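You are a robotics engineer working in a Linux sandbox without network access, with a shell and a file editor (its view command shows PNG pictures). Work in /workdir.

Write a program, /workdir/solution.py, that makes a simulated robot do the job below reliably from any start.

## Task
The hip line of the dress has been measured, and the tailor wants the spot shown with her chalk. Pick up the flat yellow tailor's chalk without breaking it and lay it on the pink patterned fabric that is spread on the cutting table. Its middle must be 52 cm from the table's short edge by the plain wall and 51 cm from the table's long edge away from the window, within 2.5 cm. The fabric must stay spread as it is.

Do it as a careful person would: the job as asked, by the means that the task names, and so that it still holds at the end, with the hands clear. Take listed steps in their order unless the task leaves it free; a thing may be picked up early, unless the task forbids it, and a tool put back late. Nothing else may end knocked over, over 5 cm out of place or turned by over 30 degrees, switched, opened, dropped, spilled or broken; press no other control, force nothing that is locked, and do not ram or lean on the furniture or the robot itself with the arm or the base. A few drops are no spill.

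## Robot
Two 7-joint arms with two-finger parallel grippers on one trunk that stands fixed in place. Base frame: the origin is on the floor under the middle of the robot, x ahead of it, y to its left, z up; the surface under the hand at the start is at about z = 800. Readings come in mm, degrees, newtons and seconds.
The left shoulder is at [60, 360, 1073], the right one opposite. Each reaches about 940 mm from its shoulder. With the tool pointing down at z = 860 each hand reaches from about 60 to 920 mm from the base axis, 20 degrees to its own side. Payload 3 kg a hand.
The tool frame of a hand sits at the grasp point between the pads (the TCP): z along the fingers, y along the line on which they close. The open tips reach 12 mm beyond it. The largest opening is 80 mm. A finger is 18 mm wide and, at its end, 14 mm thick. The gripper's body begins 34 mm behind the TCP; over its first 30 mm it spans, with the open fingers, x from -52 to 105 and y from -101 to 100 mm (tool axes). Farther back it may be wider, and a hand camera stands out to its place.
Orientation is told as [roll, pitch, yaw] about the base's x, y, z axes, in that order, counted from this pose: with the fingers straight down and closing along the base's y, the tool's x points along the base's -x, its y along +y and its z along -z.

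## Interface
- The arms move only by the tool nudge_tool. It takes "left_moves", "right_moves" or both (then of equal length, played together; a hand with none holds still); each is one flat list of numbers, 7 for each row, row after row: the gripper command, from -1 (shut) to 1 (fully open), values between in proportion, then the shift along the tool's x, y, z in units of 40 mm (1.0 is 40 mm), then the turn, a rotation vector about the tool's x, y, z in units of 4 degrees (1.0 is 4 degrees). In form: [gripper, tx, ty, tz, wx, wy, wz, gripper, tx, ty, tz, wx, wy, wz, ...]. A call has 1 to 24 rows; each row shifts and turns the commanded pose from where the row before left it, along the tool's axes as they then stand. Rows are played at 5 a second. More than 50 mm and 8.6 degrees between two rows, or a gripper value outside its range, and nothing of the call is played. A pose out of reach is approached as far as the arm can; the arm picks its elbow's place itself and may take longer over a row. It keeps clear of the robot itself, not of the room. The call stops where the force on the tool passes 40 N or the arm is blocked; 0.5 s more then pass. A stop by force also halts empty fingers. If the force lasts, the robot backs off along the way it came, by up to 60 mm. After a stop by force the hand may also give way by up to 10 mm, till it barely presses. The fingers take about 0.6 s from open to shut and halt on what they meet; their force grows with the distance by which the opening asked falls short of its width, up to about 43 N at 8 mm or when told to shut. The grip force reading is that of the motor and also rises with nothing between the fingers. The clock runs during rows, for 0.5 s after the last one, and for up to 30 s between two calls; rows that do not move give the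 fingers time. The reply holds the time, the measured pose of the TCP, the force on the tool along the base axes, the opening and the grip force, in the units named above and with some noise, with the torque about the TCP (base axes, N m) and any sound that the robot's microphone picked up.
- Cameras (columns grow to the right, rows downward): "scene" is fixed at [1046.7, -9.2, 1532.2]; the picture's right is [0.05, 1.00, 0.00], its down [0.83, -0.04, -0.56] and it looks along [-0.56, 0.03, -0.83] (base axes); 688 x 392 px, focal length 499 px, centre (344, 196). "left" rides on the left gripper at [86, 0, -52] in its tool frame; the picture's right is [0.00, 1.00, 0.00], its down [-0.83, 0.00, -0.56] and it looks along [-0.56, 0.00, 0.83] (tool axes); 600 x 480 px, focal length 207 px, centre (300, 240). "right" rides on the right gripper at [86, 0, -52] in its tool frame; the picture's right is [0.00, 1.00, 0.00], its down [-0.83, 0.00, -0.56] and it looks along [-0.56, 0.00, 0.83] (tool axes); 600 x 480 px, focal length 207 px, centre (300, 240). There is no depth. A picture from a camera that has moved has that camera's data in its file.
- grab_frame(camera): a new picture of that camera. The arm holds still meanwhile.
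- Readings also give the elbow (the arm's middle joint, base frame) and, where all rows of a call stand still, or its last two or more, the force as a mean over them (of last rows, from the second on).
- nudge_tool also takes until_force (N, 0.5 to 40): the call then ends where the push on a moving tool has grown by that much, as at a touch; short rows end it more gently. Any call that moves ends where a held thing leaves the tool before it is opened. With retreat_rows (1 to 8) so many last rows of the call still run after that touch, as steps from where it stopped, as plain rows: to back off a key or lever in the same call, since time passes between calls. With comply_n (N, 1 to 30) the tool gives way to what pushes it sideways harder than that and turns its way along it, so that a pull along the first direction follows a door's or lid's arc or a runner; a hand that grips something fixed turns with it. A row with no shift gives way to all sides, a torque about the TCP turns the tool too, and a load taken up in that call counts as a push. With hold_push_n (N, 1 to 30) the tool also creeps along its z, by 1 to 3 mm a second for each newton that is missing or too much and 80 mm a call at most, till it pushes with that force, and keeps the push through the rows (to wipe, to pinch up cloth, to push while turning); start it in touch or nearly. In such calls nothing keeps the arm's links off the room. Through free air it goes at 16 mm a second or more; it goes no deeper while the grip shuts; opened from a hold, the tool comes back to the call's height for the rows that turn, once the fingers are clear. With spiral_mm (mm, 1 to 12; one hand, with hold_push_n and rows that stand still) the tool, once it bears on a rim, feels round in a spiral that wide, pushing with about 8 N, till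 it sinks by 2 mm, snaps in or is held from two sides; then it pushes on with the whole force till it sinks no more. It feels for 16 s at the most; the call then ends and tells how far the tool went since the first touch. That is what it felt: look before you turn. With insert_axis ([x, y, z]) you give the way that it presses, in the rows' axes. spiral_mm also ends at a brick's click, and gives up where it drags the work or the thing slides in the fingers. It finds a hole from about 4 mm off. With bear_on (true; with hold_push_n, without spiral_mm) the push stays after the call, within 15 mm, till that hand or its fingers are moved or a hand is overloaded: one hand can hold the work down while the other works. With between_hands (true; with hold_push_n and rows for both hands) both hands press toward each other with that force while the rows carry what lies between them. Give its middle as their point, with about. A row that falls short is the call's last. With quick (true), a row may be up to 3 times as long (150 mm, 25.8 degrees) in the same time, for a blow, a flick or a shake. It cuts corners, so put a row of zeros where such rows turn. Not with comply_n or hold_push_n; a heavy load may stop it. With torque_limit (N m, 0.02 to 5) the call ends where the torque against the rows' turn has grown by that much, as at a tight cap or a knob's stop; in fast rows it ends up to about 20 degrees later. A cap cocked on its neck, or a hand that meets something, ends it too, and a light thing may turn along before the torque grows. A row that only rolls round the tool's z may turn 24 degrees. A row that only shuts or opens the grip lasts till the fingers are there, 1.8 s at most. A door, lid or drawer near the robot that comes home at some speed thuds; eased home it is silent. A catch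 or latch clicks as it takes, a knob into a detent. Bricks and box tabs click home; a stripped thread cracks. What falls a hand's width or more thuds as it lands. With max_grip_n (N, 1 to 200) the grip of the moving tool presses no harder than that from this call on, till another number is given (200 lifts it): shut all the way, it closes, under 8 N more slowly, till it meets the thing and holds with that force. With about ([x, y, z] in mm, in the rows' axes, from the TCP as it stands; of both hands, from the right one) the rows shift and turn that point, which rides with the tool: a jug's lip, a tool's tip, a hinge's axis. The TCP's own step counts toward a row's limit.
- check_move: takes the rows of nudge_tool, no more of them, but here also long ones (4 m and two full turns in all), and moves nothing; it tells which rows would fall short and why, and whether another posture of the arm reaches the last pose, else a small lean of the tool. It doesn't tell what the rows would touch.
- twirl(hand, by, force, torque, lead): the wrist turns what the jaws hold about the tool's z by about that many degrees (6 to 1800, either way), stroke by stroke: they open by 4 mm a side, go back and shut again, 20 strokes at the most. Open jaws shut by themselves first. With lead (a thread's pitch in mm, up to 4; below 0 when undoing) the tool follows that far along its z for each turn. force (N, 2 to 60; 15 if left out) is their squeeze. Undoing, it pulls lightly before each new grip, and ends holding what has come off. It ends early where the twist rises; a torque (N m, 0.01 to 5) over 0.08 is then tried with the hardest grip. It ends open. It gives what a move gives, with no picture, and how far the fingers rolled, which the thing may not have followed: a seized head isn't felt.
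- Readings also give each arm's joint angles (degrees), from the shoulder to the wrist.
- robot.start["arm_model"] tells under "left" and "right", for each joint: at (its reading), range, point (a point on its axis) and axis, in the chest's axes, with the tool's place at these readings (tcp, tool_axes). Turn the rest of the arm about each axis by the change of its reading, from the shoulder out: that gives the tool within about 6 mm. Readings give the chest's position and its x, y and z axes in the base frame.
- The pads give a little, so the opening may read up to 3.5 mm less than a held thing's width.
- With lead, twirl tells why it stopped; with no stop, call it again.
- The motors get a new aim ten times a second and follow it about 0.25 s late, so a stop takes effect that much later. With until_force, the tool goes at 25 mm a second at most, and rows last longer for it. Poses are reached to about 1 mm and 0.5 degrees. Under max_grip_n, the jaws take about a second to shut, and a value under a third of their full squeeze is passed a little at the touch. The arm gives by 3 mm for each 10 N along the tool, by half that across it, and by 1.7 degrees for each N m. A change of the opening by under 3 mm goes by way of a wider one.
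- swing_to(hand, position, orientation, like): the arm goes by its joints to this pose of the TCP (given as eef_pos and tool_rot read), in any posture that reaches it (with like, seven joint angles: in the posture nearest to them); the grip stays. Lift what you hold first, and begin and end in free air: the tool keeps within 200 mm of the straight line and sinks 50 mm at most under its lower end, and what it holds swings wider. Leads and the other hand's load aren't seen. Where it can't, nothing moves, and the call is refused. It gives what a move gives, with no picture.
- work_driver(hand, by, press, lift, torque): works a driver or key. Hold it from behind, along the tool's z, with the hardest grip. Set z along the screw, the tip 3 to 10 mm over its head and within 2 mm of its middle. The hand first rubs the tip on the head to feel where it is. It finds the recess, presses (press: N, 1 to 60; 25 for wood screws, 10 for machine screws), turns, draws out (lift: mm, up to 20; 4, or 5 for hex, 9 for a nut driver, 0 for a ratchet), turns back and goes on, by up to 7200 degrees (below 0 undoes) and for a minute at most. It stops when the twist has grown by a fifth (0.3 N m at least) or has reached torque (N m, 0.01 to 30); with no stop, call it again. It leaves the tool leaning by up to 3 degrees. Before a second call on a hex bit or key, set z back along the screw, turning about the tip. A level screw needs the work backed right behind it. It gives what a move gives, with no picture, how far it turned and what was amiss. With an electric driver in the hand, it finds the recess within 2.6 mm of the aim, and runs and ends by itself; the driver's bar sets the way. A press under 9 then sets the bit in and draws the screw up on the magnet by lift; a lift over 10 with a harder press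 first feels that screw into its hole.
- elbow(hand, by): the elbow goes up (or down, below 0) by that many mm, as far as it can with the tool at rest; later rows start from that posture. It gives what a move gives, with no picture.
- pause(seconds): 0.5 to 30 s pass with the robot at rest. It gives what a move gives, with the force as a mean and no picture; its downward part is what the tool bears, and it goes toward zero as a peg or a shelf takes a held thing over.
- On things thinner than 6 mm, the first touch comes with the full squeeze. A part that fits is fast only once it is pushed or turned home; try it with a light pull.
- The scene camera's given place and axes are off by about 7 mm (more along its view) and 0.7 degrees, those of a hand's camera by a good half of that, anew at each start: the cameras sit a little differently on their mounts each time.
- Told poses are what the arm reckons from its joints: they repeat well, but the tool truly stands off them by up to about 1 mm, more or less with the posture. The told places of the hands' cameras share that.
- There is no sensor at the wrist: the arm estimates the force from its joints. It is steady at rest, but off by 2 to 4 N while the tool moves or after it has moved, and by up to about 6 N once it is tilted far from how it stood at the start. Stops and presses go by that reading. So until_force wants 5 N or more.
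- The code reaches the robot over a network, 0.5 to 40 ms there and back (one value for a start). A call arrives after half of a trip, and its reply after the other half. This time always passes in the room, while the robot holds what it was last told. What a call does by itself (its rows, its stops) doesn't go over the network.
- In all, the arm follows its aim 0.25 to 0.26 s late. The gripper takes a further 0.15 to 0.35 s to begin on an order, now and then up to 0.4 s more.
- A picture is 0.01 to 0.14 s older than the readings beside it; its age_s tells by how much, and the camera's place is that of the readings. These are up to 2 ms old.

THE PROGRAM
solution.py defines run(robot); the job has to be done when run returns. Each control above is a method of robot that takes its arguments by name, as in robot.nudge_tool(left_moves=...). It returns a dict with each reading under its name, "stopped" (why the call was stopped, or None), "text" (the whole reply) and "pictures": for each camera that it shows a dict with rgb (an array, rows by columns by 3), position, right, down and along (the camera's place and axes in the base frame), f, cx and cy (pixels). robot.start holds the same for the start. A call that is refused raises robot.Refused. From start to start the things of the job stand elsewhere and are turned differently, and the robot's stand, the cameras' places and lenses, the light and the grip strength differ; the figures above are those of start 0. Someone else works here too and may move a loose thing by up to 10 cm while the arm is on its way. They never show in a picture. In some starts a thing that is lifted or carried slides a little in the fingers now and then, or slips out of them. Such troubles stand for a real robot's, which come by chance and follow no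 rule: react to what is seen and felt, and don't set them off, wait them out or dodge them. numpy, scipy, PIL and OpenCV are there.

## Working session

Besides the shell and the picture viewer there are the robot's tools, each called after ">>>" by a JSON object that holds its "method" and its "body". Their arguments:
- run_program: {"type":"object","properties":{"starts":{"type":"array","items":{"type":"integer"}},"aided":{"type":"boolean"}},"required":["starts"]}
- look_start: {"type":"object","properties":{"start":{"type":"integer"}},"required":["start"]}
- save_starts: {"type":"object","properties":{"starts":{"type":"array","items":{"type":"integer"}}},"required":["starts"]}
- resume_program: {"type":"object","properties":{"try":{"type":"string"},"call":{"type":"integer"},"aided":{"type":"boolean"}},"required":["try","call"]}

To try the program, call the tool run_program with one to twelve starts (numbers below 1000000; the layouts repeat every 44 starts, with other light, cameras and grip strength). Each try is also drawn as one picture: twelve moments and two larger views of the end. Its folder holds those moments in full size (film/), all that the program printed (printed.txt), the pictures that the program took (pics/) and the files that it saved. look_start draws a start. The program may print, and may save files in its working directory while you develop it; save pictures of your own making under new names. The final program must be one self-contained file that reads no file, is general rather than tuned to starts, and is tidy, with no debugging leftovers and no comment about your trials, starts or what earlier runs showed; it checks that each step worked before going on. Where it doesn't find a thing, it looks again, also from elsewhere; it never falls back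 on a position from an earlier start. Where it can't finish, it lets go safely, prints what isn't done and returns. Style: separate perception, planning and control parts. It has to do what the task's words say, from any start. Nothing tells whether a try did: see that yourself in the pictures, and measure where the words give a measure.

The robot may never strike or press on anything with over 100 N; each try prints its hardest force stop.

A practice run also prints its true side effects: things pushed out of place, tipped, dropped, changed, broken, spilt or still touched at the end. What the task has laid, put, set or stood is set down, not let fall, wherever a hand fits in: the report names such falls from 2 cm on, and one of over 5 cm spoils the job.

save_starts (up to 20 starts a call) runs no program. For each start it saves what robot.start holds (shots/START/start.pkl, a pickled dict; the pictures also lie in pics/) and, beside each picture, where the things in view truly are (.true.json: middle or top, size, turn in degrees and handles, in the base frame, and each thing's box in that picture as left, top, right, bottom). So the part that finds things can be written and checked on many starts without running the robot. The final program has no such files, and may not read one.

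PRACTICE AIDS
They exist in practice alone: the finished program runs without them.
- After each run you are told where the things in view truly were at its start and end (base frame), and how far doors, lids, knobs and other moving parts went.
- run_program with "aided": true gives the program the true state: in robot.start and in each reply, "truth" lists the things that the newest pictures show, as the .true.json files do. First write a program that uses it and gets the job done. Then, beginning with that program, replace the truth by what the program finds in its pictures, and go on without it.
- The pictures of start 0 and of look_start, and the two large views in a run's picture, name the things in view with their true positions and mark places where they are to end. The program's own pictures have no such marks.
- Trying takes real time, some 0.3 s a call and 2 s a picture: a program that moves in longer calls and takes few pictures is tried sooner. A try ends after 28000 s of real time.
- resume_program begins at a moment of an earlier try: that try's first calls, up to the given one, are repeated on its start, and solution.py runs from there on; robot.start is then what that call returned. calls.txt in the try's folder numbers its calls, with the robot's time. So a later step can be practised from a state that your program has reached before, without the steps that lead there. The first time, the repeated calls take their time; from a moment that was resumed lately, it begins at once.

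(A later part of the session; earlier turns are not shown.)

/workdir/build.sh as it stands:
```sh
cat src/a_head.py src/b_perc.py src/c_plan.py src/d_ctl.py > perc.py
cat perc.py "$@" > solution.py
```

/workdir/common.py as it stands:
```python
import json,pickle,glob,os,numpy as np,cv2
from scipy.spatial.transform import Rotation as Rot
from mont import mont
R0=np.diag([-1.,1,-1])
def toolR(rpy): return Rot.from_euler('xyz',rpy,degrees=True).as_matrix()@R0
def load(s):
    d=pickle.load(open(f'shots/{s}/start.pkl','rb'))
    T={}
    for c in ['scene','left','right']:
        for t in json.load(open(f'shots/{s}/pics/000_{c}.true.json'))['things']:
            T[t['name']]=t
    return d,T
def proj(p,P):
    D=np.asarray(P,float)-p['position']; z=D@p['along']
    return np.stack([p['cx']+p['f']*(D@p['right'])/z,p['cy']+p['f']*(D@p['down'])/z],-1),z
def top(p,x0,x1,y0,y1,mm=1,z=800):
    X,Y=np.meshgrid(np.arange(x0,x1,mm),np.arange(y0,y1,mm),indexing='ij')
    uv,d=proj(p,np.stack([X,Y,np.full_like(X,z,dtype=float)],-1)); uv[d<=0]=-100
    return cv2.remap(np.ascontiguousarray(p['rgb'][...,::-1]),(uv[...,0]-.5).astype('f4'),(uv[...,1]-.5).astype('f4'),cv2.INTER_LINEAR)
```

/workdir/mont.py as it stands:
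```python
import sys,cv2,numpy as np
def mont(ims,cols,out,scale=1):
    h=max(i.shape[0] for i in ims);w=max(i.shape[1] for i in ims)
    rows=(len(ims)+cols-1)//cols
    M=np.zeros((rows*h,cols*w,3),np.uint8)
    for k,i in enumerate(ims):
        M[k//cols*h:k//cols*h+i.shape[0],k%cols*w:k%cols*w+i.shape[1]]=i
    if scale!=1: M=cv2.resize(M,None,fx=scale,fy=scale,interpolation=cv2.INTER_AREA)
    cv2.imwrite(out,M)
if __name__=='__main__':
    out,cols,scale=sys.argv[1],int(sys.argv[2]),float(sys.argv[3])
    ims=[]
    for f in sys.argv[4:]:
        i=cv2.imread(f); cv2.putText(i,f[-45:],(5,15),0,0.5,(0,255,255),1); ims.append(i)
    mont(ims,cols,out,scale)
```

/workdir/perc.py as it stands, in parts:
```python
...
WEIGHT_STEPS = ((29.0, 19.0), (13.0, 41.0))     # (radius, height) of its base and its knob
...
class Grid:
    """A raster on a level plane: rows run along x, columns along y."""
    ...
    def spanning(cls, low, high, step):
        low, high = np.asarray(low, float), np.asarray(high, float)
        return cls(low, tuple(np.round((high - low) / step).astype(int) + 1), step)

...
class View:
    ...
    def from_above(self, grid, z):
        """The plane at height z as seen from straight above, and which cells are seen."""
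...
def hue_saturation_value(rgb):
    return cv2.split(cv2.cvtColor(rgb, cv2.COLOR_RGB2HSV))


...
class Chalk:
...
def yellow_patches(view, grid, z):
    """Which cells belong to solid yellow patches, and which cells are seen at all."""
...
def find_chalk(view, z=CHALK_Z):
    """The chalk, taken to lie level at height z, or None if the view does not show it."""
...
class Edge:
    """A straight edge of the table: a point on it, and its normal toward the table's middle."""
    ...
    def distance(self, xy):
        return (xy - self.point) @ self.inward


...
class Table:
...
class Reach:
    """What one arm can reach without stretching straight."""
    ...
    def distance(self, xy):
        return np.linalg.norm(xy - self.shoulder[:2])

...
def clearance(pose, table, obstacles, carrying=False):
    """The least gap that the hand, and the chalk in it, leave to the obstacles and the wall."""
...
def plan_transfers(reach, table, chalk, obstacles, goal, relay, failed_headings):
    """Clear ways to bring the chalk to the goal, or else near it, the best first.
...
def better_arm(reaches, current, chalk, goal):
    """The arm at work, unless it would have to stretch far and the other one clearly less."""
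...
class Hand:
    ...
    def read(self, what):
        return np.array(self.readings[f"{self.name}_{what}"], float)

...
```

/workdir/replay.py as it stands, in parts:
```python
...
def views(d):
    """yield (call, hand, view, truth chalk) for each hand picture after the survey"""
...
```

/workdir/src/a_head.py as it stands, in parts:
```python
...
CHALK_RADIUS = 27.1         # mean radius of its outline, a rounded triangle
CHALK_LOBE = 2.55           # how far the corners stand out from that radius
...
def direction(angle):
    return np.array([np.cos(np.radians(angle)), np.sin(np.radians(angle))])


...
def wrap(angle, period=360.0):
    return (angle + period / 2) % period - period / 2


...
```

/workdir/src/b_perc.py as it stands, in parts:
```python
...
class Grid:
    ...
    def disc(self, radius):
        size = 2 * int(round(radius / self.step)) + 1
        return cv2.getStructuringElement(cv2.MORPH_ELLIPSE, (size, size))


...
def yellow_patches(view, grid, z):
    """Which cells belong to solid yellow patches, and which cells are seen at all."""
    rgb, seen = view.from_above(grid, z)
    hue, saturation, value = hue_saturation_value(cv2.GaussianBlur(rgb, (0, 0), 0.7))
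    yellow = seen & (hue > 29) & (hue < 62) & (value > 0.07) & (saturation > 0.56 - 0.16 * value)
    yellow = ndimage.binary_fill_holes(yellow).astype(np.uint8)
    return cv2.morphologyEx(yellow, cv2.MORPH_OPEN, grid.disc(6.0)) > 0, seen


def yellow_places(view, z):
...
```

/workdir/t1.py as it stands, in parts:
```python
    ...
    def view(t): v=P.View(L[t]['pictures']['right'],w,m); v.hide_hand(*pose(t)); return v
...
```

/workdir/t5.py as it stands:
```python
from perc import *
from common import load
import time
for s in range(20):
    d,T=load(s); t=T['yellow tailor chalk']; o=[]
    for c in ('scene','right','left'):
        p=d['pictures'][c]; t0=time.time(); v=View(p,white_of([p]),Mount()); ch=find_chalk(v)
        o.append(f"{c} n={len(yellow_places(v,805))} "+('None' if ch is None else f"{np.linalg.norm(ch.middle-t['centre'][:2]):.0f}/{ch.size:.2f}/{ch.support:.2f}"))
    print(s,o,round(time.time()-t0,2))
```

>>> {"method": "run_program", "body": {"starts": [0,3,5,6,8,9,11,14], "aided": true}}

```text
start 0: the program ran to its end; ended at 99 s after 74 calls; force stops 0; side effects: none; picture: runs/015_start0/film.png
truly, at the start (base frame, mm): yellow tailor chalk middle [794.0, -45.0, 806.0], turned 137.0 degrees; cutting table top [785.0, 218.0, 800.0], turned -90.0 degrees; pattern weight middle [630.0, -330.0, 821.0], turned -90.0 degrees; green tape measure middle [506.0, -260.0, 802.0], its own corners [[467.0, -197.0, 800.0], [521.0, -168.0, 800.0], [503.0, -173.0, 800.0], [449.0, -203.0, 800.0]], 97% lying open; pattern weight middle [650.0, -415.0, 820.0], turned -90.0 degrees; pattern weight middle [760.0, -400.0, 820.0], turned -90.0 degrees; pink wax print fabric middle [859.0, 90.0, 801.0], its own corners [[1137.0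, -466.0, 800.0], [1137.0, 647.0, 800.0], [1135.0, 647.0, 801.0], [1135.0, -466.0, 801.0]], 50% lying open
truly, at the end (base frame, mm): yellow tailor chalk middle [691.0, 48.0, 805.0], turned -117.0 degrees; cutting table top [785.0, 218.0, 800.0], turned -90.0 degrees; pink wax print fabric middle [859.0, 90.0, 801.0], its own corners [[1137.0, -466.0, 800.0], [1137.0, 647.0, 800.0], [1135.0, 647.0, 801.0], [1135.0, -466.0, 801.0]], 50% lying open; green tape measure middle [506.0, -260.0, 802.0], its own corners [[467.0, -197.0, 800.0], [521.0, -168.0, 800.0], [503.0, -173.0, 800.0], [449.0, -203.0, 800.0]], 97% lying open; pattern weight middle [630.0, -330.0, 821.0], turned -90.0 degrees; curved ruler middle [727.0, 776.0, 801.0], turned -97.0 degrees; pattern weight middle [650.0, -415.0, 820.0], turned -90.0 degrees; pattern weight middle [760.0, -400.0, 820.0], turned -90.0 degrees
The spot is at x = 693, y = 50 mm.
Looking again: stopped in row 4 (right hand): the held thing left the tool; the commanded pose is now the measured one
Looking again: the chalk is not where it was
The chalk lies on the fabric, 1 mm from the measured spot.
DBG min elbow y -352.9

start 3: the program ran to its end; ended at 54 s after 37 calls; force stops 0; side effects: none; picture: runs/015_start3/film.png
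truly, at the start (base frame, mm): yellow tailor chalk middle [680.0, -253.0, 805.0], turned -153.0 degrees; cutting table top [835.0, 218.0, 800.0], turned -90.0 degrees; green tape measure middle [556.0, -260.0, 802.0], its own corners [[517.0, -197.0, 800.0], [571.0, -169.0, 800.0], [553.0, -173.0, 800.0], [499.0, -204.0, 800.0]], 97% lying open; pattern weight middle [680.0, -330.0, 821.0], turned -90.0 degrees; pattern weight middle [700.0, -415.0, 820.0], turned -90.0 degrees; pattern weight middle [810.0, -400.0, 820.0], turned -90.0 degrees; pink wax print fabric middle [909.0, 90.0, 801.0], its own corners [[1187.0, -466.0, 800.0], [1187.0, 647.0, 800.0], [1185.0, 647.0, 801.0], [1185.0, -466.0, 801.0]], 50% lying open
truly, at the end (base frame, mm): yellow tailor chalk middle [743.0, 47.0, 805.0], turned -63.0 degrees; cutting table top [835.0, 218.0, 800.0], turned -90.0 degrees; pink wax print fabric middle [909.0, 90.0, 801.0], its own corners [[1187.0, -466.0, 800.0], [1187.0, 647.0, 800.0], [1185.0, 647.0, 801.0], [1185.0, -466.0, 801.0]], 50% lying open; green tape measure middle [556.0, -260.0, 802.0], its own corners [[517.0, -197.0, 800.0], [571.0, -169.0, 800.0], [553.0, -173.0, 800.0], [499.0, -204.0, 800.0]], 97% lying open; pattern weight middle [680.0, -330.0, 821.0], turned -90.0 degrees; curved ruler middle [777.0, 776.0, 801.0], turned -97.0 degrees; pattern weight middle [700.0, -415.0, 820.0], turned -90.0 degrees; pattern weight middle [810.0, -400.0, 820.0], turned -90.0 degrees
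The spot is at x = 741, y = 49 mm.
The chalk lies on the fabric, 2 mm from the measured spot.
DBG min elbow y -356.2

start 5: the program ran to its end; ended at 78 s after 58 calls; force stops 0; side effects: none; picture: runs/015_start5/film.png
truly, at the start (base frame, mm): yellow tailor chalk middle [792.0, -164.0, 805.0], turned -169.0 degrees; cutting table top [785.0, 218.0, 800.0], turned -90.0 degrees; pattern weight middle [630.0, -330.0, 821.0], turned -90.0 degrees; green tape measure middle [506.0, -260.0, 802.0], its own corners [[467.0, -197.0, 800.0], [521.0, -169.0, 800.0], [503.0, -173.0, 800.0], [449.0, -204.0, 800.0]], 97% lying open; pattern weight middle [650.0, -415.0, 820.0], turned -90.0 degrees; pattern weight middle [760.0, -400.0, 820.0], turned -90.0 degrees; pink wax print fabric middle [859.0, 90.0, 801.0], its own corners [[1137.0, -466.0, 800.0], [1137.0, 647.0, 800.0], [1135.0, 647.0, 801.0], [1135.0, -466.0, 801.0]], 50% lying open
truly, at the end (base frame, mm): yellow tailor chalk middle [689.0, 46.0, 805.0], turned -117.0 degrees; cutting table top [785.0, 218.0, 800.0], turned -90.0 degrees; pink wax print fabric middle [859.0, 90.0, 801.0], its own corners [[1137.0, -466.0, 800.0], [1137.0, 647.0, 800.0], [1135.0, 647.0, 801.0], [1135.0, -466.0, 801.0]], 50% lying open; green tape measure middle [506.0, -260.0, 802.0], its own corners [[467.0, -197.0, 800.0], [521.0, -169.0, 800.0], [503.0, -173.0, 800.0], [449.0, -204.0, 800.0]], 97% lying open; pattern weight middle [630.0, -330.0, 821.0], turned -90.0 degrees; curved ruler middle [727.0, 776.0, 801.0], turned -97.0 degrees; pattern weight middle [650.0, -415.0, 820.0], turned -90.0 degrees; pattern weight middle [760.0, -400.0, 820.0], turned -90.0 degrees
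The spot is at x = 691, y = 48 mm.
Looking again: stopped in row 16 (right hand): the held thing left the tool; the commanded pose is now the measured one
The chalk lies on the fabric, 1 mm from the measured spot.
DBG min elbow y -352.1

start 6: the program ran to its end; ended at 51 s after 37 calls; force stops 0; side effects: none; picture: runs/015_start6/film.png
truly, at the start (base frame, mm): yellow tailor chalk middle [786.0, -118.0, 805.0], turned -111.0 degrees; cutting table top [885.0, 218.0, 800.0], turned -90.0 degrees; green tape measure middle [606.0, -260.0, 802.0], its own corners [[567.0, -197.0, 800.0], [621.0, -169.0, 800.0], [603.0, -173.0, 800.0], [549.0, -204.0, 800.0]], 97% lying open; pattern weight middle [730.0, -330.0, 821.0], turned -90.0 degrees; pattern weight middle [750.0, -415.0, 820.0], turned -90.0 degrees; pattern weight middle [860.0, -400.0, 820.0], turned -90.0 degrees
truly, at the end (base frame, mm): yellow tailor chalk middle [786.0, 48.0, 805.0], turned -61.0 degrees; cutting table top [885.0, 218.0, 800.0], turned -90.0 degrees; pink wax print fabric middle [959.0, 90.0, 801.0], its own corners [[1237.0, -466.0, 800.0], [1237.0, 647.0, 800.0], [1235.0, 647.0, 801.0], [1235.0, -466.0, 801.0]], 50% lying open; green tape measure middle [606.0, -260.0, 802.0], its own corners [[567.0, -197.0, 800.0], [621.0, -169.0, 800.0], [603.0, -173.0, 800.0], [549.0, -204.0, 800.0]], 97% lying open; pattern weight middle [730.0, -330.0, 821.0], turned -90.0 degrees; pattern weight middle [750.0, -415.0, 820.0], turned -90.0 degrees
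The spot is at x = 786, y = 51 mm.
The chalk lies on the fabric, 3 mm from the measured spot.
DBG min elbow y -355.1

start 8: the program ran to its end; ended at 59 s after 39 calls; force stops 0; side effects: none; picture: runs/015_start8/film.png
truly, at the start (base frame, mm): yellow tailor chalk middle [886.0, -323.0, 805.0], turned 82.0 degrees; cutting table top [885.0, 218.0, 800.0], turned -90.0 degrees; green tape measure middle [606.0, -260.0, 802.0], its own corners [[567.0, -197.0, 800.0], [621.0, -168.0, 800.0], [603.0, -173.0, 800.0], [549.0, -203.0, 800.0]], 97% lying open; pattern weight middle [730.0, -330.0, 821.0], turned -90.0 degrees; pattern weight middle [750.0, -415.0, 820.0], turned -90.0 degrees; pattern weight middle [860.0, -400.0, 820.0], turned -90.0 degrees; pink wax print fabric middle [959.0, 90.0, 801.0], its own corners [[1237.0, -466.0, 800.0], [1237.0, 647.0, 800.0], [1235.0, 647.0, 801.0], [1235.0, -466.0, 801.0]], 50% lying open
truly, at the end (base frame, mm): yellow tailor chalk middle [786.0, 48.0, 805.0], turned 176.0 degrees; cutting table top [885.0, 218.0, 800.0], turned -90.0 degrees; pink wax print fabric middle [959.0, 91.0, 801.0], its own corners [[1237.0, -466.0, 800.0], [1237.0, 647.0, 800.0], [1235.0, 647.0, 801.0], [1235.0, -466.0, 801.0]], 50% lying open; green tape measure middle [606.0, -260.0, 802.0], its own corners [[567.0, -197.0, 800.0], [621.0, -168.0, 800.0], [603.0, -173.0, 800.0], [549.0, -203.0, 800.0]], 97% lying open; pattern weight middle [730.0, -330.0, 821.0], turned -90.0 degrees; pattern weight middle [750.0, -415.0, 820.0], turned -90.0 degrees; pattern weight middle [860.0, -400.0, 820.0], turned -90.0 degrees
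truly, parts that move: light switch turns from -6 (shut) to 6 (open) degrees: 6 at the start, 6 to 6 on the way, 6 at the end
The spot is at x = 787, y = 47 mm.
The chalk lies on the fabric, 1 mm from the measured spot.
DBG min elbow y -352.9

start 9: the program ran to its end; ended at 75 s after 57 calls; force stops 0; side effects: none; picture: runs/015_start9/film.png
truly, at the start (base frame, mm): yellow tailor chalk middle [802.0, -254.0, 805.0], turned 47.0 degrees; cutting table top [835.0, 218.0, 800.0], turned -90.0 degrees; green tape measure middle [556.0, -260.0, 802.0], its own corners [[517.0, -197.0, 800.0], [571.0, -169.0, 800.0], [553.0, -173.0, 800.0], [499.0, -204.0, 800.0]], 97% lying open; pattern weight middle [680.0, -330.0, 821.0], turned -90.0 degrees; pattern weight middle [700.0, -415.0, 820.0], turned -90.0 degrees; pattern weight middle [810.0, -400.0, 820.0], turned -90.0 degrees; pink wax print fabric middle [909.0, 90.0, 801.0], its own corners [[1187.0, -466.0, 800.0], [1187.0, 647.0, 800.0], [1185.0, 647.0, 801.0], [1185.0, -466.0, 801.0]], 50% lying open
truly, at the end (base frame, mm): yellow tailor chalk middle [741.0, 51.0, 805.0], turned 62.0 degrees; cutting table top [835.0, 218.0, 800.0], turned -90.0 degrees; pink wax print fabric middle [909.0, 90.0, 801.0], its own corners [[1187.0, -466.0, 800.0], [1187.0, 647.0, 800.0], [1185.0, 647.0, 801.0], [1185.0, -466.0, 801.0]], 50% lying open; green tape measure middle [556.0, -260.0, 802.0], its own corners [[517.0, -197.0, 800.0], [571.0, -169.0, 800.0], [553.0, -173.0, 800.0], [499.0, -204.0, 800.0]], 97% lying open; pattern weight middle [680.0, -330.0, 821.0], turned -90.0 degrees; curved ruler middle [777.0, 776.0, 801.0], turned -97.0 degrees; pattern weight middle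 [700.0, -415.0, 820.0], turned -90.0 degrees; pattern weight middle [810.0, -400.0, 820.0], turned -90.0 degrees
The spot is at x = 739, y = 48 mm.
Looking again: stopped in row 4 (right hand): the held thing left the tool; the commanded pose is now the measured one
The chalk lies on the fabric, 1 mm from the measured spot.
DBG min elbow y -354.8

start 11: the program ran to its end; ended at 52 s after 37 calls; force stops 0; side effects: none; picture: runs/015_start11/film.png
truly, at the start (base frame, mm): yellow tailor chalk middle [839.0, -164.0, 805.0], turned 94.0 degrees; cutting table top [785.0, 218.0, 800.0], turned -90.0 degrees; pattern weight middle [630.0, -330.0, 821.0], turned -90.0 degrees; pattern weight middle [650.0, -415.0, 820.0], turned -90.0 degrees; green tape measure middle [506.0, -260.0, 802.0], its own corners [[467.0, -197.0, 800.0], [521.0, -169.0, 800.0], [503.0, -173.0, 800.0], [449.0, -204.0, 800.0]], 97% lying open; pattern weight middle [760.0, -400.0, 820.0], turned -90.0 degrees; pink wax print fabric middle [859.0, 90.0, 801.0], its own corners [[1137.0, -466.0, 800.0], [1137.0, 647.0, 800.0], [1135.0, 647.0, 801.0], [1135.0, -466.0, 801.0]], 50% lying open
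truly, at the end (base frame, mm): yellow tailor chalk middle [683.0, 53.0, 805.0], turned 124.0 degrees; cutting table top [785.0, 218.0, 800.0], turned -90.0 degrees; pink wax print fabric middle [859.0, 90.0, 801.0], its own corners [[1137.0, -466.0, 800.0], [1137.0, 647.0, 800.0], [1135.0, 647.0, 801.0], [1135.0, -466.0, 801.0]], 50% lying open; green tape measure middle [506.0, -260.0, 802.0], its own corners [[467.0, -197.0, 800.0], [521.0, -169.0, 800.0], [503.0, -173.0, 800.0], [449.0, -204.0, 800.0]], 97% lying open; pattern weight middle [630.0, -330.0, 821.0], turned -90.0 degrees; curved ruler middle [727.0, 776.0, 801.0], turned -97.0 degrees; pattern weight middle [650.0, -415.0, 820.0], turned -90.0 degrees; pattern weight middle [760.0, -400.0, 820.0], turned -90.0 degrees
The spot is at x = 684, y = 50 mm.
The chalk lies on the fabric, 2 mm from the measured spot.
DBG min elbow y -353.9

start 14: the program ran to its end; ended at 50 s after 37 calls; force stops 0; side effects: none; picture: runs/015_start14/film.png
truly, at the start (base frame, mm): yellow tailor chalk middle [782.0, -22.0, 805.0], turned 43.0 degrees; cutting table top [885.0, 218.0, 800.0], turned -90.0 degrees; green tape measure middle [606.0, -260.0, 802.0], its own corners [[567.0, -197.0, 800.0], [621.0, -168.0, 800.0], [603.0, -173.0, 800.0], [549.0, -203.0, 800.0]], 97% lying open; pattern weight middle [730.0, -330.0, 821.0], turned -90.0 degrees; pattern weight middle [750.0, -415.0, 820.0], turned -90.0 degrees; pattern weight middle [860.0, -400.0, 820.0], turned -90.0 degrees; pink wax print fabric middle [959.0, 90.0, 801.0], its own corners [[1237.0, -466.0, 800.0], [1237.0, 647.0, 800.0], [1235.0, 647.0, 801.0], [1235.0, -466.0, 801.0]], 50% lying open
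truly, at the end (base frame, mm): yellow tailor chalk middle [792.0, 51.0, 805.0], turned 59.0 degrees; cutting table top [885.0, 218.0, 800.0], turned -90.0 degrees; pink wax print fabric middle [959.0, 90.0, 801.0], its own corners [[1237.0, -466.0, 800.0], [1237.0, 647.0, 800.0], [1235.0, 647.0, 801.0], [1235.0, -466.0, 801.0]], 50% lying open; green tape measure middle [606.0, -260.0, 802.0], its own corners [[567.0, -197.0, 800.0], [621.0, -168.0, 800.0], [603.0, -173.0, 800.0], [549.0, -203.0, 800.0]], 97% lying open; pattern weight middle [730.0, -330.0, 821.0], turned -90.0 degrees; clothes brush middle [390.0, 805.0, 816.0], turned -78.0 degrees
The spot is at x = 791, y = 48 mm.
The chalk lies on the fabric, 1 mm from the measured spot.
DBG min elbow y -355.9
```

```bash
cd /workdir && sed -n '26,74p' runs/015_start0/trace.txt | cut -c1-150 | grep -E "grab|left the"; python3 replay.py runs/015_start0
```

```text
28 grab_frame taken ([796.0, -45.0, 839.0], 134.0, 0) 802.0
30 40.2 r 12  [776.2, -30.9, 831.9] [0.2, 4.9, 176.3] F [-0.9, 0.0, -0.1] w 49.8 0.1 el -221.1 row 4 (right hand): the held thing left the tool; the c
34 grab_frame taken ([784.0, -35.0, 805.0], 142.0, 0) 802.0
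37 grab_frame taken ([784.0, -35.0, 805.0], 142.0, 0) 802.0
40 grab_frame taken ([784.0, -35.0, 805.0], 142.0, 0) 802.0
46 grab_frame taken ([785.0, -35.0, 805.0], 142.0, 0) 802.0
49 grab_frame taken ([784.0, -35.0, 805.0], 142.0, 0) 802.0
52 grab_frame taken ([784.0, -35.0, 805.0], 142.0, 0) 802.0
55 grab_frame taken ([784.0, -35.0, 805.0], 142.0, 0) 802.0
61 grab_frame taken ([785.0, -35.0, 805.0], 142.0, 0) 802.0
64 grab_frame taken ([785.0, -35.0, 840.0], 141.0, 0) 802.0
67 grab_frame taken ([692.0, 44.0, 822.0], -118.0, 1) 802.0
74 grab_frame taken ([691.0, 48.0, 805.0], -117.0, 0) 802.0
runs/015_start0 12:0.7/1/1.04/1.00 16:0.9/2/1.01/1.00 19:0.9/1/0.99/1.00 25:1.3/1/1.02/1.00 28:5.1/2/1.21/0.47 34:1.4/-0/1.04/0.83 37:1.9/0/1.09/0.78 40:2.3/-3/1.11/0.69 46:7.2/40/1.04/0.75 49:1.6/-0/1.04/0.83 52:1.3/-2/1.04/0.78 55:2.7/-3/1.03/0.78 61:2.4/-3/1.04/0.75 64:1.5/-0/1.03/0.67 67:1.4/-0/1.00/0.69 74:1.1/1/1.02/1.00
```

```bash
cd /workdir && cat > t4.py <<'E'
from replay import *
import sys
ims=[]
for a in sys.argv[1:]:
    d,cs=a.split(':'); cs=[int(c) for c in cs.split(',')]
    for c,h,v,t in views('runs/'+d):
        if c in cs:
            m=np.array(t['centre'][:2]); z=t['centre'][2]
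            g=Grid.spanning(m-55,m+55,.5)
            rgb,seen=v.from_above(g,z); hue,sat,val=hue_saturation_value(cv2.GaussianBlur(rgb,(0,0),.7))
            y=yellow_patches(v,g,z)[0]
            print(c,v.white.round(2),[np.percentile(a[80:140,80:140],[1,50,99]).round(2) for a in (hue,sat,val)])
            im=np.ascontiguousarray(np.clip(rgb*2,0,1)); ch=find_chalk(v,z)
            if ch:
                for an in range(0,360,10):
                    p=(ch.middle+ch.size*(CHALK_RADIUS+CHALK_LOBE*np.cos(3*np.radians(an-ch.corner)))*direction(an)-g.origin)/g.step
                    cv2.circle(im,(int(round(p[1])),int(round(p[0]))),1,(0,1,1),-1)
            ims.append(np.hstack([im]+[np.dstack([a]*3) for a in (y*1.,np.clip(hue/80,0,1),sat,np.clip(val*2,0,1))]))
cv2.imwrite('v1.png',(np.vstack(ims)[...,::-1]*255).astype('u1'))
E
python3 t4.py 015_start0:28,34,40,46
```

```text
28 [0.99 1.   1.02] [array([37.58, 39.38, 41.25]), array([0.62, 0.74, 0.83]), array([0.31, 0.38, 0.44])]
34 [0.99 1.   1.02] [array([37.28, 38.83, 40.36]), array([0.64, 0.75, 0.84]), array([0.34, 0.36, 0.38])]
40 [0.99 1.   1.02] [array([40.05, 41.47, 43.3 ]), array([0.59, 0.72, 0.8 ]), array([0.45, 0.49, 0.81])]
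46 [0.99 1.   1.02] [array([39.92, 41.33, 42.99]), array([0.58, 0.71, 0.8 ]), array([0.45, 0.51, 0.59])]
```

View /workdir/v1.png

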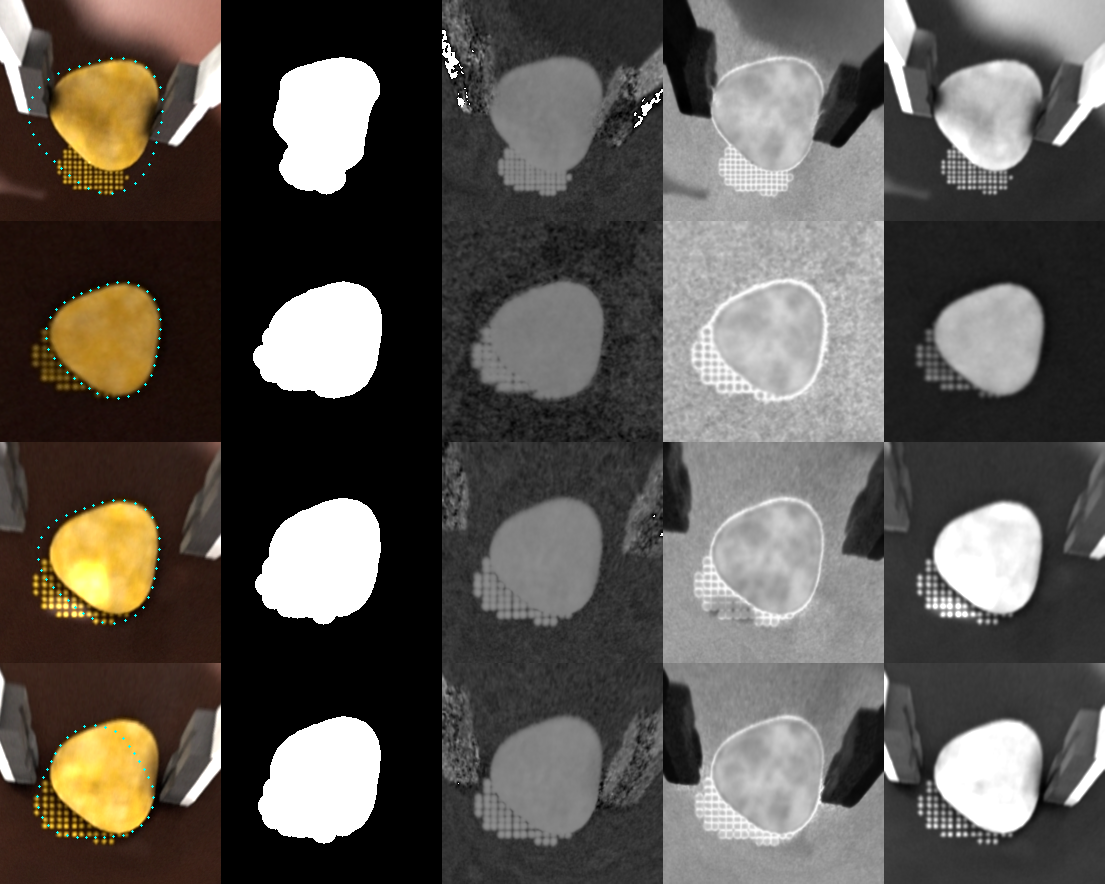

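```bash
cd /workdir && cat > t6.py <<'E'
from replay import *
import glob,sys
from multiprocessing import Pool
def f(d):
    o=[]
    for c,h,v,t in views(d):
        if c>130: break
        if not t or t['tilt']>5: continue
        z=t['centre'][2]; ch=find_chalk(v,z); tm=np.array(t['centre'][:2])-2.9*direction(t['yaw'])
        o.append((d[5:],c)+((99,99,0,0) if ch is None else (round(float(np.linalg.norm(ch.middle-tm)),1),round(abs(wrap(ch.corner-t['yaw'],120))),round(float(ch.size),2),round(ch.support,2))))
    return o
ds=[d for p in ('007','008','010','011','013','015') for d in sorted(glob.glob(f'runs/{p}_*'))]
R=sum(Pool(4).map(f,ds),[]); A=np.array([r[2:] for r in R])
print(len(R)); print(np.percentile(A,[0,1,50,90,99,100],axis=0).round(2))
print([r for r in R if r[2]>2.5 or r[3]>4 or r[5]<.6][:25])
E
nproc; python3 t6.py; python3 - <<'E'
def sub(f,a,b):
    s=open(f).read(); assert s.count(a)==1,(f,a,s.count(a)); open(f,'w').write(s.replace(a,b))
sub('src/b_perc.py','''    """Which cells belong to solid yellow patches, and which cells are seen at all."""
    rgb, seen = view.from_above(grid, z)
    hue, saturation, value = hue_saturation_value(cv2.GaussianBlur(rgb, (0, 0), 0.7))
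''','''    """Which cells belong to solid yellow patches, and which cells are seen at all.

    Chalk dust on the fabric has the same colour, but narrow gaps run through it.
    """
    rgb, seen = view.from_above(grid, z)
    rgb = cv2.GaussianBlur(rgb, (0, 0), 0.7)
    hue, saturation, value = hue_saturation_value(rgb)
''')
sub('src/b_perc.py','''    yellow = ndimage.binary_fill_holes(yellow).astype(np.uint8)
    return cv2.morphologyEx(yellow, cv2''','''    strength = rgb[..., 1] - rgb[..., 2] + 0.04
    gaps = strength < 0.72 * cv2.morphologyEx(strength, cv2.MORPH_CLOSE, grid.disc(3.0))
    solid = (ndimage.binary_fill_holes(yellow) & ~gaps).astype(np.uint8)
    return cv2.morphologyEx(solid, cv2''')
E
sh build.sh src/z_debug.py; python3 t6.py; python3 t4.py 015_start0:28,34,40,46 >/dev/null
```

```text
2
416
[[ 0.    0.    0.95  0.47]
 [ 0.1   0.    0.97  0.64]
 [ 0.9   1.    1.    1.  ]
 [ 1.7   2.    1.03  1.  ]
 [ 2.66  3.    1.04  1.  ]
 [ 7.2  40.    1.21  1.  ]]
[('010_start0', 28, 1.9, 1, 1.04, 0.58), ('010_start10', 18, 2.9, 1, 1.0, 1.0), ('010_start10', 24, 2.8, 1, 1.0, 1.0), ('015_start0', 28, 5.1, 2, 1.21, 0.47), ('015_start0', 46, 7.2, 40, 1.04, 0.75), ('015_start0', 55, 2.7, 3, 1.03, 0.78)]
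416
[[0.   0.   0.94 0.67]
 [0.1  0.   0.97 0.69]
 [0.9  1.   1.   1.  ]
 [1.7  2.   1.02 1.  ]
 [2.39 3.   1.03 1.  ]
 [2.9  4.   1.04 1.  ]]
[('010_start10', 18, 2.9, 1, 1.0, 1.0), ('010_start10', 24, 2.8, 1, 1.0, 1.0), ('015_start0', 55, 2.9, 1, 1.02, 1.0), ('015_start0', 61, 2.9, 1, 1.02, 1.0)]
```

View /workdir/v1.png

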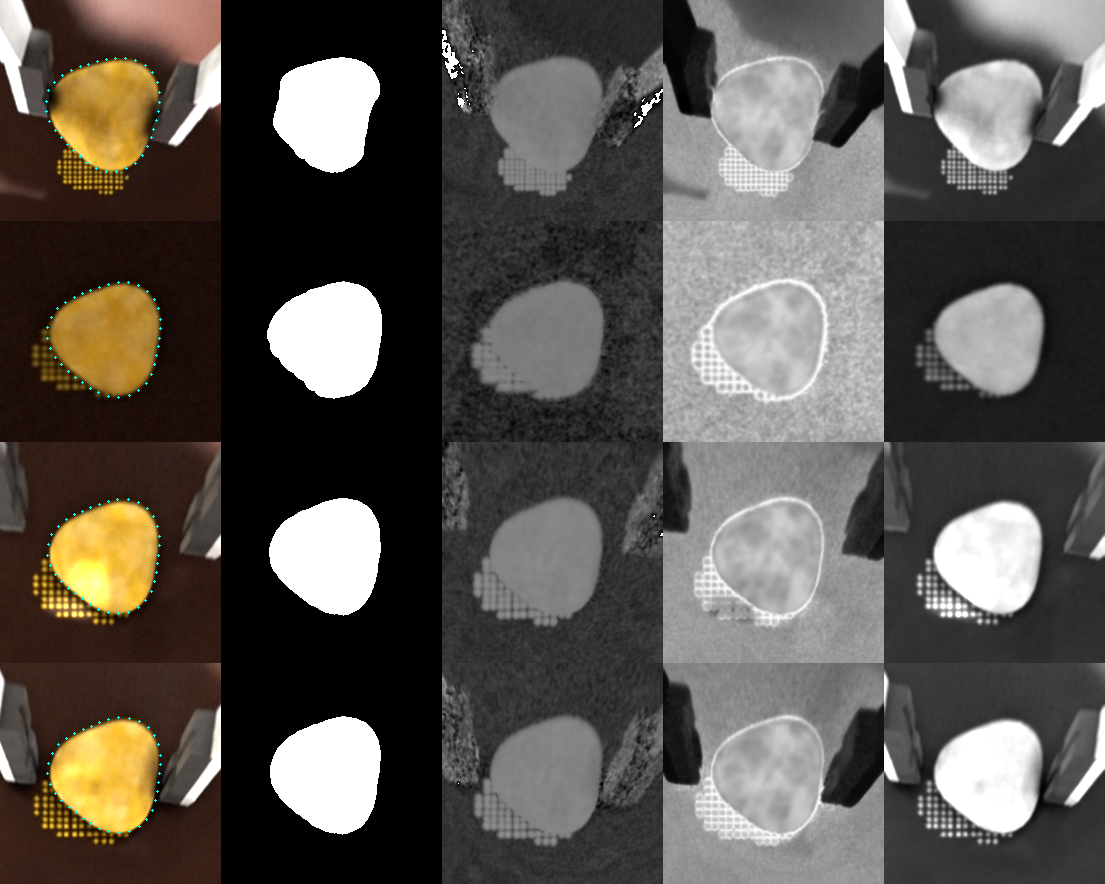

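```bash
cd /workdir && python3 t5.py | grep -c "scene n=1 [0-9]"; cat > t7.py <<'E'
from perc import *
from common import load
import time
st,_=load(0); R={n:Reach(st,n) for n in('right','left')}; rng=np.random.default_rng(0)
fails=[];n=0;T=[];hard=[]
while n<400:
    g=np.array([rng.choice([690,740,790,840]),rng.choice([0,50])],float)
    c=g+(rng.uniform(-110,200),rng.uniform(-430,60)); W=g+np.array([(-60,-380),(-40,-465),(70,-450)])
    if np.linalg.norm(W-c,axis=1).min()<68 or min(r.distance(c) for r in R.values())>900: continue
    n+=1; tb=Table(Edge(g-(510,0),np.array([1.,0])),Edge(g-(0,520),np.array([0,1.])))
    ob=np.array([(*w,r,800+h) for w in W for r,h in WEIGHT_STEPS]+[(g[0]-135,y,6,820) for y in np.arange(g[1]-490,g[1]-170,9)])
    ch=Chalk(c,rng.uniform(0,120),1,1); arm=better_arm(R,'right',ch,g); t=time.time()
    relay=min(r.distance(g) for r in R.values())<R[arm].distance(g)-20
    tr=next(plan_transfers(R[arm],tb,ch,ob,g,relay,[]),None); T.append(time.time()-t)
    d=(arm[0],tuple(g),tuple((c-g).round()),round(R[arm].distance(c)),round(np.linalg.norm(W-c,axis=1).min()))
    if tr is None: fails.append(d)
    else:
        sk=abs(wrap(tr.pick.heading-90-ch.corner,60)); gap=clearance(tr.pick,tb,ob); sh=np.linalg.norm(tr.lay.pinch-g)
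        if sk>10 or gap<4 or tr.lift>20 or (sh>4.5 and not relay): hard.append(d+(tr.pick.lean,round(sk),round(gap),tr.lift,round(sh)))
print(n,max(T),len(fails),len(hard))
for f in fails: print(str(f).replace('np.float64',''))
print()
for f in hard[:40]: print(str(f).replace('np.float64',''))
E
python3 t7.py
```

```text
20
400 0.43883419036865234 2 10
('r', ((840.0), (0.0)), ((115.0), (-387.0)), 895, 77)
('r', ((840.0), (50.0)), ((95.0), (-207.0)), 898, 232)

('r', ((790.0), (0.0)), ((156.0), (-414.0)), 887, 93, 32.0, 14, 10, 17.0, 0)
('r', ((840.0), (0.0)), ((-107.0), (-287.0)), 677, 105, 20.0, 14, 6, 34.0, 2)
('r', ((690.0), (0.0)), ((-110.0), (-194.0)), 546, 193, 0.0, 14, 6, 34.0, 0)
('r', ((790.0), (0.0)), ((71.0), (-379.0)), 801, 71, 5.0, 14, 9, 17.0, 2)
('r', ((840.0), (50.0)), ((-103.0), (-321.0)), 682, 73, 0.0, 0, 9, 34.0, 84)
('r', ((840.0), (0.0)), ((-100.0), (-259.0)), 688, 127, 20.0, 0, 7, 34.0, 2)
('r', ((690.0), (50.0)), ((-102.0), (-259.0)), 549, 128, 0.0, 14, 4, 34.0, 0)
('r', ((840.0), (0.0)), ((19.0), (-388.0)), 799, 79, 20.0, 14, 6, 17.0, 2)
('r', ((840.0), (0.0)), ((112.0), (-376.0)), 892, 85, 40.0, 7, 2, 17.0, 0)
('r', ((840.0), (50.0)), ((10.0), (-402.0)), 790, 74, 0.0, 0, 7, 34.0, 84)
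```

```bash
cd /workdir && awk 'length>100{print FILENAME": "FNR": "$0}' src/[abcd]*.py; cat src/d_ctl.py
```

```text
src/c_plan.py: 42:         shift, swing, tilt = end.position - self.position, end.heading - self.heading, end.lean - self.lean
src/c_plan.py: 214:     rim = (CHALK_RADIUS + CHALK_LOBE * np.cos(3 * np.radians(angles - chalk.corner))) * direction(angles)
src/d_ctl.py: 22:         return Rotation.from_euler("xyz", self.read("tool_rot"), degrees=True).as_matrix() @ FINGERS_DOWN
src/d_ctl.py: 241:         """The pick pose, corrected by a new look; a setback if the chalk no longer lies as it did."""
# ------------------------------------------------------------------------------ control

class Hand:
    """One arm with its gripper and its camera."""
    ROWS_A_CALL = 24
    ROW_SECONDS = 0.2

    def __init__(self, robot, name):
        self.robot, self.name = robot, name
        self.reach = Reach(robot.start, name)
        self.readings = robot.start
        self.heading = 180.0 * self.reach.side
        self.opening = FULL_OPENING
        self.white = self.mount = None
        self.knocks = 0

    def read(self, what):
        return np.array(self.readings[f"{self.name}_{what}"], float)

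    @property
    def axes(self):
        return Rotation.from_euler("xyz", self.read("tool_rot"), degrees=True).as_matrix() @ FINGERS_DOWN

    @property
    def pose(self):
        camera_side = self.axes[:, 0]
        return Pose(self.read("eef_pos"), self.heading + wrap(bearing(camera_side) - self.heading),
                    float(np.degrees(np.arcsin(camera_side[2]))))

    @property
    def geometry(self):
        return self.read("eef_pos"), self.axes, float(self.read("width"))

    def holds_chalk(self):
        return CHALK_WIDTH - 3.0 < self.read("width") < CHALK_WIDTH + 4.5

    def lost_chalk(self):
        return self.opening == HOLD_OPENING and not self.holds_chalk()

    def _row(self, shift=np.zeros(3), turn=np.zeros(3)):
        return [float(v) for v in (2 * self.opening / FULL_OPENING - 1, *shift / 40.0, *turn / 4.0)]

    def _rows(self, poses):
        position, axes, rows = self.read("eef_pos"), self.axes, []
        for pose in poses:
            turn = Rotation.from_matrix(axes.T @ pose.axes).as_rotvec(degrees=True)
            rows.append(self._row(axes.T @ (pose.position - position), turn))
            position, axes = pose.position, pose.axes
        return rows

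    def _play(self, rows, **options):
        """Play rows; returns why they were stopped, or None."""
        for first in range(0, len(rows), self.ROWS_A_CALL):
            moves = {f"{self.name}_moves": sum(rows[first:first + self.ROWS_A_CALL], [])}
            try:
                self.readings = self.robot.nudge_tool(**moves, **options)
            except self.robot.Refused as refusal:
                raise Setback(f"a move was refused: {refusal}") from refusal
            self.heading = self.pose.heading
            if self.readings["stopped"]:
                return self.readings["stopped"]
        return None

    def can_follow(self, poses):
        path = [self.pose]
        for pose in poses:
            path += path[-1].path_to(pose, 120.0, 60.0)
        rows = self._rows(path[1:self.ROWS_A_CALL + 1])
        try:
            reply = self.robot.check_move(**{f"{self.name}_moves": sum(rows, [])})
        except self.robot.Refused:
            return False
        return "fall short" not in reply["text"]

    def move(self, pose, speed=170.0):
        """Go to a pose through free air."""
        path = self.pose.path_to(pose, speed * self.ROW_SECONDS, 7.0)
        stopped = self._play(self._rows(path) + [self._row()])
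        self.knocks += bool(stopped) and not self.lost_chalk()
        if self.knocks > 1:
            raise Unfinished(f"the {self.name} arm keeps meeting something")
        if stopped or np.linalg.norm(self.pose.position - pose.position) > 8.0:
            raise Setback(stopped or f"the {self.name} hand fell short of its aim")

    def park(self):
        self.move(park_pose(self.reach))

    def shift(self, shift, speed, **options):
        """Shift without turning; returns why it was stopped, or None."""
        count = int(np.ceil(max(np.linalg.norm(shift) / (speed * self.ROW_SECONDS), 1)))
        return self._play([self._row(self.axes.T @ shift / count)] * count, **options)

    def lower(self, z, speed, force):
        """Go down to a height; returns True if the hand came to bear on something before.

        The force reading drifts in motion, so a stop counts only if it comes again at once.
        """
        stopped_before = False
        for _ in range(8):
            if self.lost_chalk():
                raise Setback("the chalk slipped out of the fingers")
            before = self.pose.position[2]
            if before - z < 0.3 or not self.shift((z - before) * UP, speed, until_force=force):
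                return False
            if stopped_before and before - self.pose.position[2] < 0.7:
                return True
            stopped_before, speed = True, min(speed, 5.0)
        return True

    def set_opening(self, opening):
        self.opening = opening
        return self._play([self._row()] * 2, max_grip_n=GRIP_FORCE)

    def picture(self):
        return self.robot.grab_frame(camera=self.name)["pictures"][self.name]

    def view_of(self, picture, geometry):
        view = View(picture, self.white, self.mount)
        view.hide_hand(*geometry)
        return view

    def look(self):
        return self.view_of(self.picture(), self.geometry)


class Job:
    """The steps of the job, each checked before the next."""

    def __init__(self, robot):
        self.robot = robot
        self.hands = {name: Hand(robot, name) for name in ("right", "left")}
        self.hand = self.hands["right"]
        self.table = self.goal = None
        self.grip_z = None      # the TCP's height when the held chalk rests on the fabric
        self.failed_headings = []

    def do(self):
        self.hands["left"].park()
        views = self.measure_table()
        sightings = (find_chalk(view) for view in views)
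        place = next((chalk.middle for chalk in sightings if chalk), None)
        laid = False
        for attempt in range(ATTEMPTS + 1):
            try:
                chalk, view = self.locate_chalk(place)
                place = chalk.middle
                off = np.linalg.norm(place - self.goal)
                if laid and off < (CLOSE_ENOUGH if attempt < ATTEMPTS else TOLERANCE):
                    print(f"The chalk lies on the fabric, {off:.0f} mm from the measured spot.")
                    return
                if attempt == ATTEMPTS or self.change_hands(chalk):
                    continue
                transfer = self.choose_transfer(chalk, view, may_relay=not laid)
                laid = False
                self.pick_up(transfer, chalk)
                place = transfer.lay.pinch
                self.lay_down(transfer)
                laid = True
            except Setback as setback:
                print(f"Looking again: {setback}")
                if self.grip_z is not None:
                    place = self.hand.pose.pinch
                self.let_go()
        raise Unfinished("the chalk is not on its spot after repeated attempts")

    def survey(self):
        """Turn the hand round over the table, at one place after another.

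        This calibrates its camera; after each place all views so far are handed out.
        """
        hand, shots = self.hand, []
        for poses in survey_poses(hand.reach):
            for pose in poses:
                hand.move(pose)
                shots.append((hand.picture(), hand.geometry))
            pictures = [picture for picture, _ in shots]
            hand.white, hand.mount = white_of(pictures), find_mount(pictures, *hand.geometry)
            if hand.mount:
                yield [hand.view_of(*shot) for shot in shots]

    def measure_table(self):
        for views in self.survey():
            self.table = find_table(views)
            if self.table:
                self.goal = goal_on(self.table)
                print(f"The spot is at x = {self.goal[0]:.0f}, y = {self.goal[1]:.0f} mm.")
                return views
        raise Unfinished("the table's edges could not be measured")

    def change_hands(self, chalk):
        """Let the other arm take over if it reaches better; returns whether it did."""
        reaches = {name: hand.reach for name, hand in self.hands.items()}
        name = better_arm(reaches, self.hand.name, chalk, self.goal)
        if name == self.hand.name:
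            return False
        self.hand.park()
        self.hand = self.hands[name]
        return True

    def places_to_look(self, expected):
        """(place, height) to look for the chalk from, the likeliest first."""
        if expected is not None:
            yield expected, LOOK_Z
        for x, y in ((-50, -250), (-50, 0), (120, -250), (120, 0), (-220, -250), (-50, 200)):
            picture = self.robot.grab_frame(camera="scene")["pictures"]["scene"]
            chalk = find_chalk(View(picture, white_of([picture]), Mount()))
            if chalk:
                yield chalk.middle, LOOK_Z
            yield self.goal + (x, y), PARK_Z

    def locate_chalk(self, expected):
        """The chalk, as seen from close above, and that view."""
        if self.hand.mount is None and next(self.survey(), None) is None:
            raise Unfinished(f"the {self.hand.name} hand's camera could not be calibrated")
        for place, z in self.places_to_look(expected):
            for _ in range(3):
                self.hand.move(look_pose(self.hand.reach, self.table, place, z))
                view = self.hand.look()
                chalk = find_chalk(view)
                if chalk is None:
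                    break
                if z == LOOK_Z and np.linalg.norm(chalk.middle - place) < 35.0:
                    return chalk, view
                place, z = chalk.middle, LOOK_Z
        raise Unfinished("the chalk is nowhere to be seen")

    def choose_transfer(self, chalk, view, may_relay):
        reach = self.hand.reach
        obstacles = find_obstacles(view, self.table, chalk.middle)
        nearest = min(hand.reach.distance(self.goal) for hand in self.hands.values())
        relay = may_relay and nearest < reach.distance(self.goal) - 20.0
        for transfer in plan_transfers(reach, self.table, chalk, obstacles, self.goal,
                                       relay, self.failed_headings):
            pick, lay, lift = transfer.pick, transfer.lay, transfer.lift * UP
            way = [pick.at(HOVER_Z), pick, pick.shifted(lift), lay.shifted(lift), lay]
            if self.hand.can_follow(way):
                return transfer
        raise Setback("no clear grip on the chalk is in reach")

    def aim_at(self, pick, planned_for):
        """The pick pose, corrected by a new look; a setback if the chalk no longer lies as it did."""
        chalk = find_chalk(self.hand.look())
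        if (chalk is None or np.linalg.norm(chalk.middle - planned_for.middle) > 8.0
                or abs(wrap(chalk.corner - planned_for.corner, 120.0)) > 15.0):
            raise Setback("the chalk is not where it was")
        return pick.pinching(grip_line(chalk, pick.heading))

    def straddle(self, pick, chalk):
        """Bring the open fingers down on both sides of the chalk, to just above the fabric."""
        hand = self.hand
        if hand.opening != READY_OPENING:
            hand.set_opening(READY_OPENING)
        if self.table.short_edge.distance(pick.pinch) < 150.0:
            hand.move(pick.pinching(off_the_wall(pick.pinch, self.table)).at(HOVER_Z))
        hand.move(pick.at(HOVER_Z))
        for height in (16.0, 4.0):
            pick = self.aim_at(pick, chalk)
            hand.shift(at_height(pick.pinch - hand.pose.pinch, 0.0), 20.0)
            if hand.lower(pick.position[2] + height, 14.0, GUARD_FORCE):
                raise Setback("the hand met something on its way down")
        touched = hand.lower(pick.position[2] - 7.0, 2.5, TOUCH_FORCE)
        if not touched or hand.pose.position[2] > pick.position[2] + 2.2:
            raise Setback("the fingertips did not come down on the fabric")
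        hand.shift(0.8 * UP, 5.0)
        off = self.aim_at(pick, chalk).pinch - hand.pose.pinch
        if abs(off @ direction(pick.heading)) > 3.0 or np.linalg.norm(off) > 5.0:
            raise Setback("the fingers are off the chalk's middle")

    def pick_up(self, transfer, chalk):
        hand = self.hand
        try:
            self.straddle(transfer.pick, chalk)
            self.grip_z = hand.pose.position[2]
            if hand.set_opening(HOLD_OPENING) or not hand.holds_chalk():
                raise Setback("the fingers did not get hold of the chalk")
        except Setback:
            self.failed_headings.append(transfer.pick.heading)
            raise
        hand.shift(max(PICK_LIFT, transfer.lift) * UP, 30.0)
        self.held_chalk()

    def held_chalk(self):
        """The middle of the chalk in the hand; a setback if it is lost or sits badly."""
        hand = self.hand
        if not hand.holds_chalk():
            raise Setback("the chalk slipped out of the fingers")
        chalk = find_chalk(hand.look(), CHALK_Z + hand.pose.position[2] - self.grip_z)
        middle = chalk.middle if chalk else hand.pose.pinch
        if np.linalg.norm(middle - hand.pose.pinch) > 14.0:
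            raise Setback("the chalk does not sit well in the fingers")
        return middle

    def lay_down(self, transfer):
        hand = self.hand
        for pose, speed in ((hand.pose, 30.0), (transfer.lay, 70.0)):
            hand.move(pose.at(self.grip_z + transfer.lift), speed)
        hand.shift(at_height(transfer.lay.pinch - self.held_chalk(), 0.0), 20.0)
        self.ease_down()
        self.let_go()

    def ease_down(self):
        """Lower the held chalk till it just meets the fabric, without pressing it in."""
        hand = self.hand
        touched = hand.lower(self.grip_z + 6.0, 20.0, GUARD_FORCE)
        if hand.lost_chalk():
            raise Setback("the chalk slipped out of the fingers")
        if not touched:
            with suppress(Setback):     # this low, the chalk is down even if it leaves the fingers
                hand.lower(self.grip_z + 0.6, 4.0, TOUCH_FORCE)

    def let_go(self):
        """Set down what is still held, open the fingers and rise clear of everything."""
        hand = self.hand
        if hand.opening == HOLD_OPENING:
            if hand.holds_chalk() and hand.pose.position[2] > self.grip_z + 4.0:
                with suppress(Setback):
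                    self.ease_down()
            hand.set_opening(READY_OPENING)
        self.grip_z = None
        if hand.pose.position[2] < LOOK_Z - 20.0:
            hand.shift((LOOK_Z - 20.0 - hand.pose.position[2]) * UP, 70.0)


def run(robot):
    job = Job(robot)
    try:
        job.do()
    except (Setback, Unfinished) as reason:
        with suppress(Setback):
            job.let_go()
        print(f"Not done: the chalk has not been laid on its spot ({reason}).")
```

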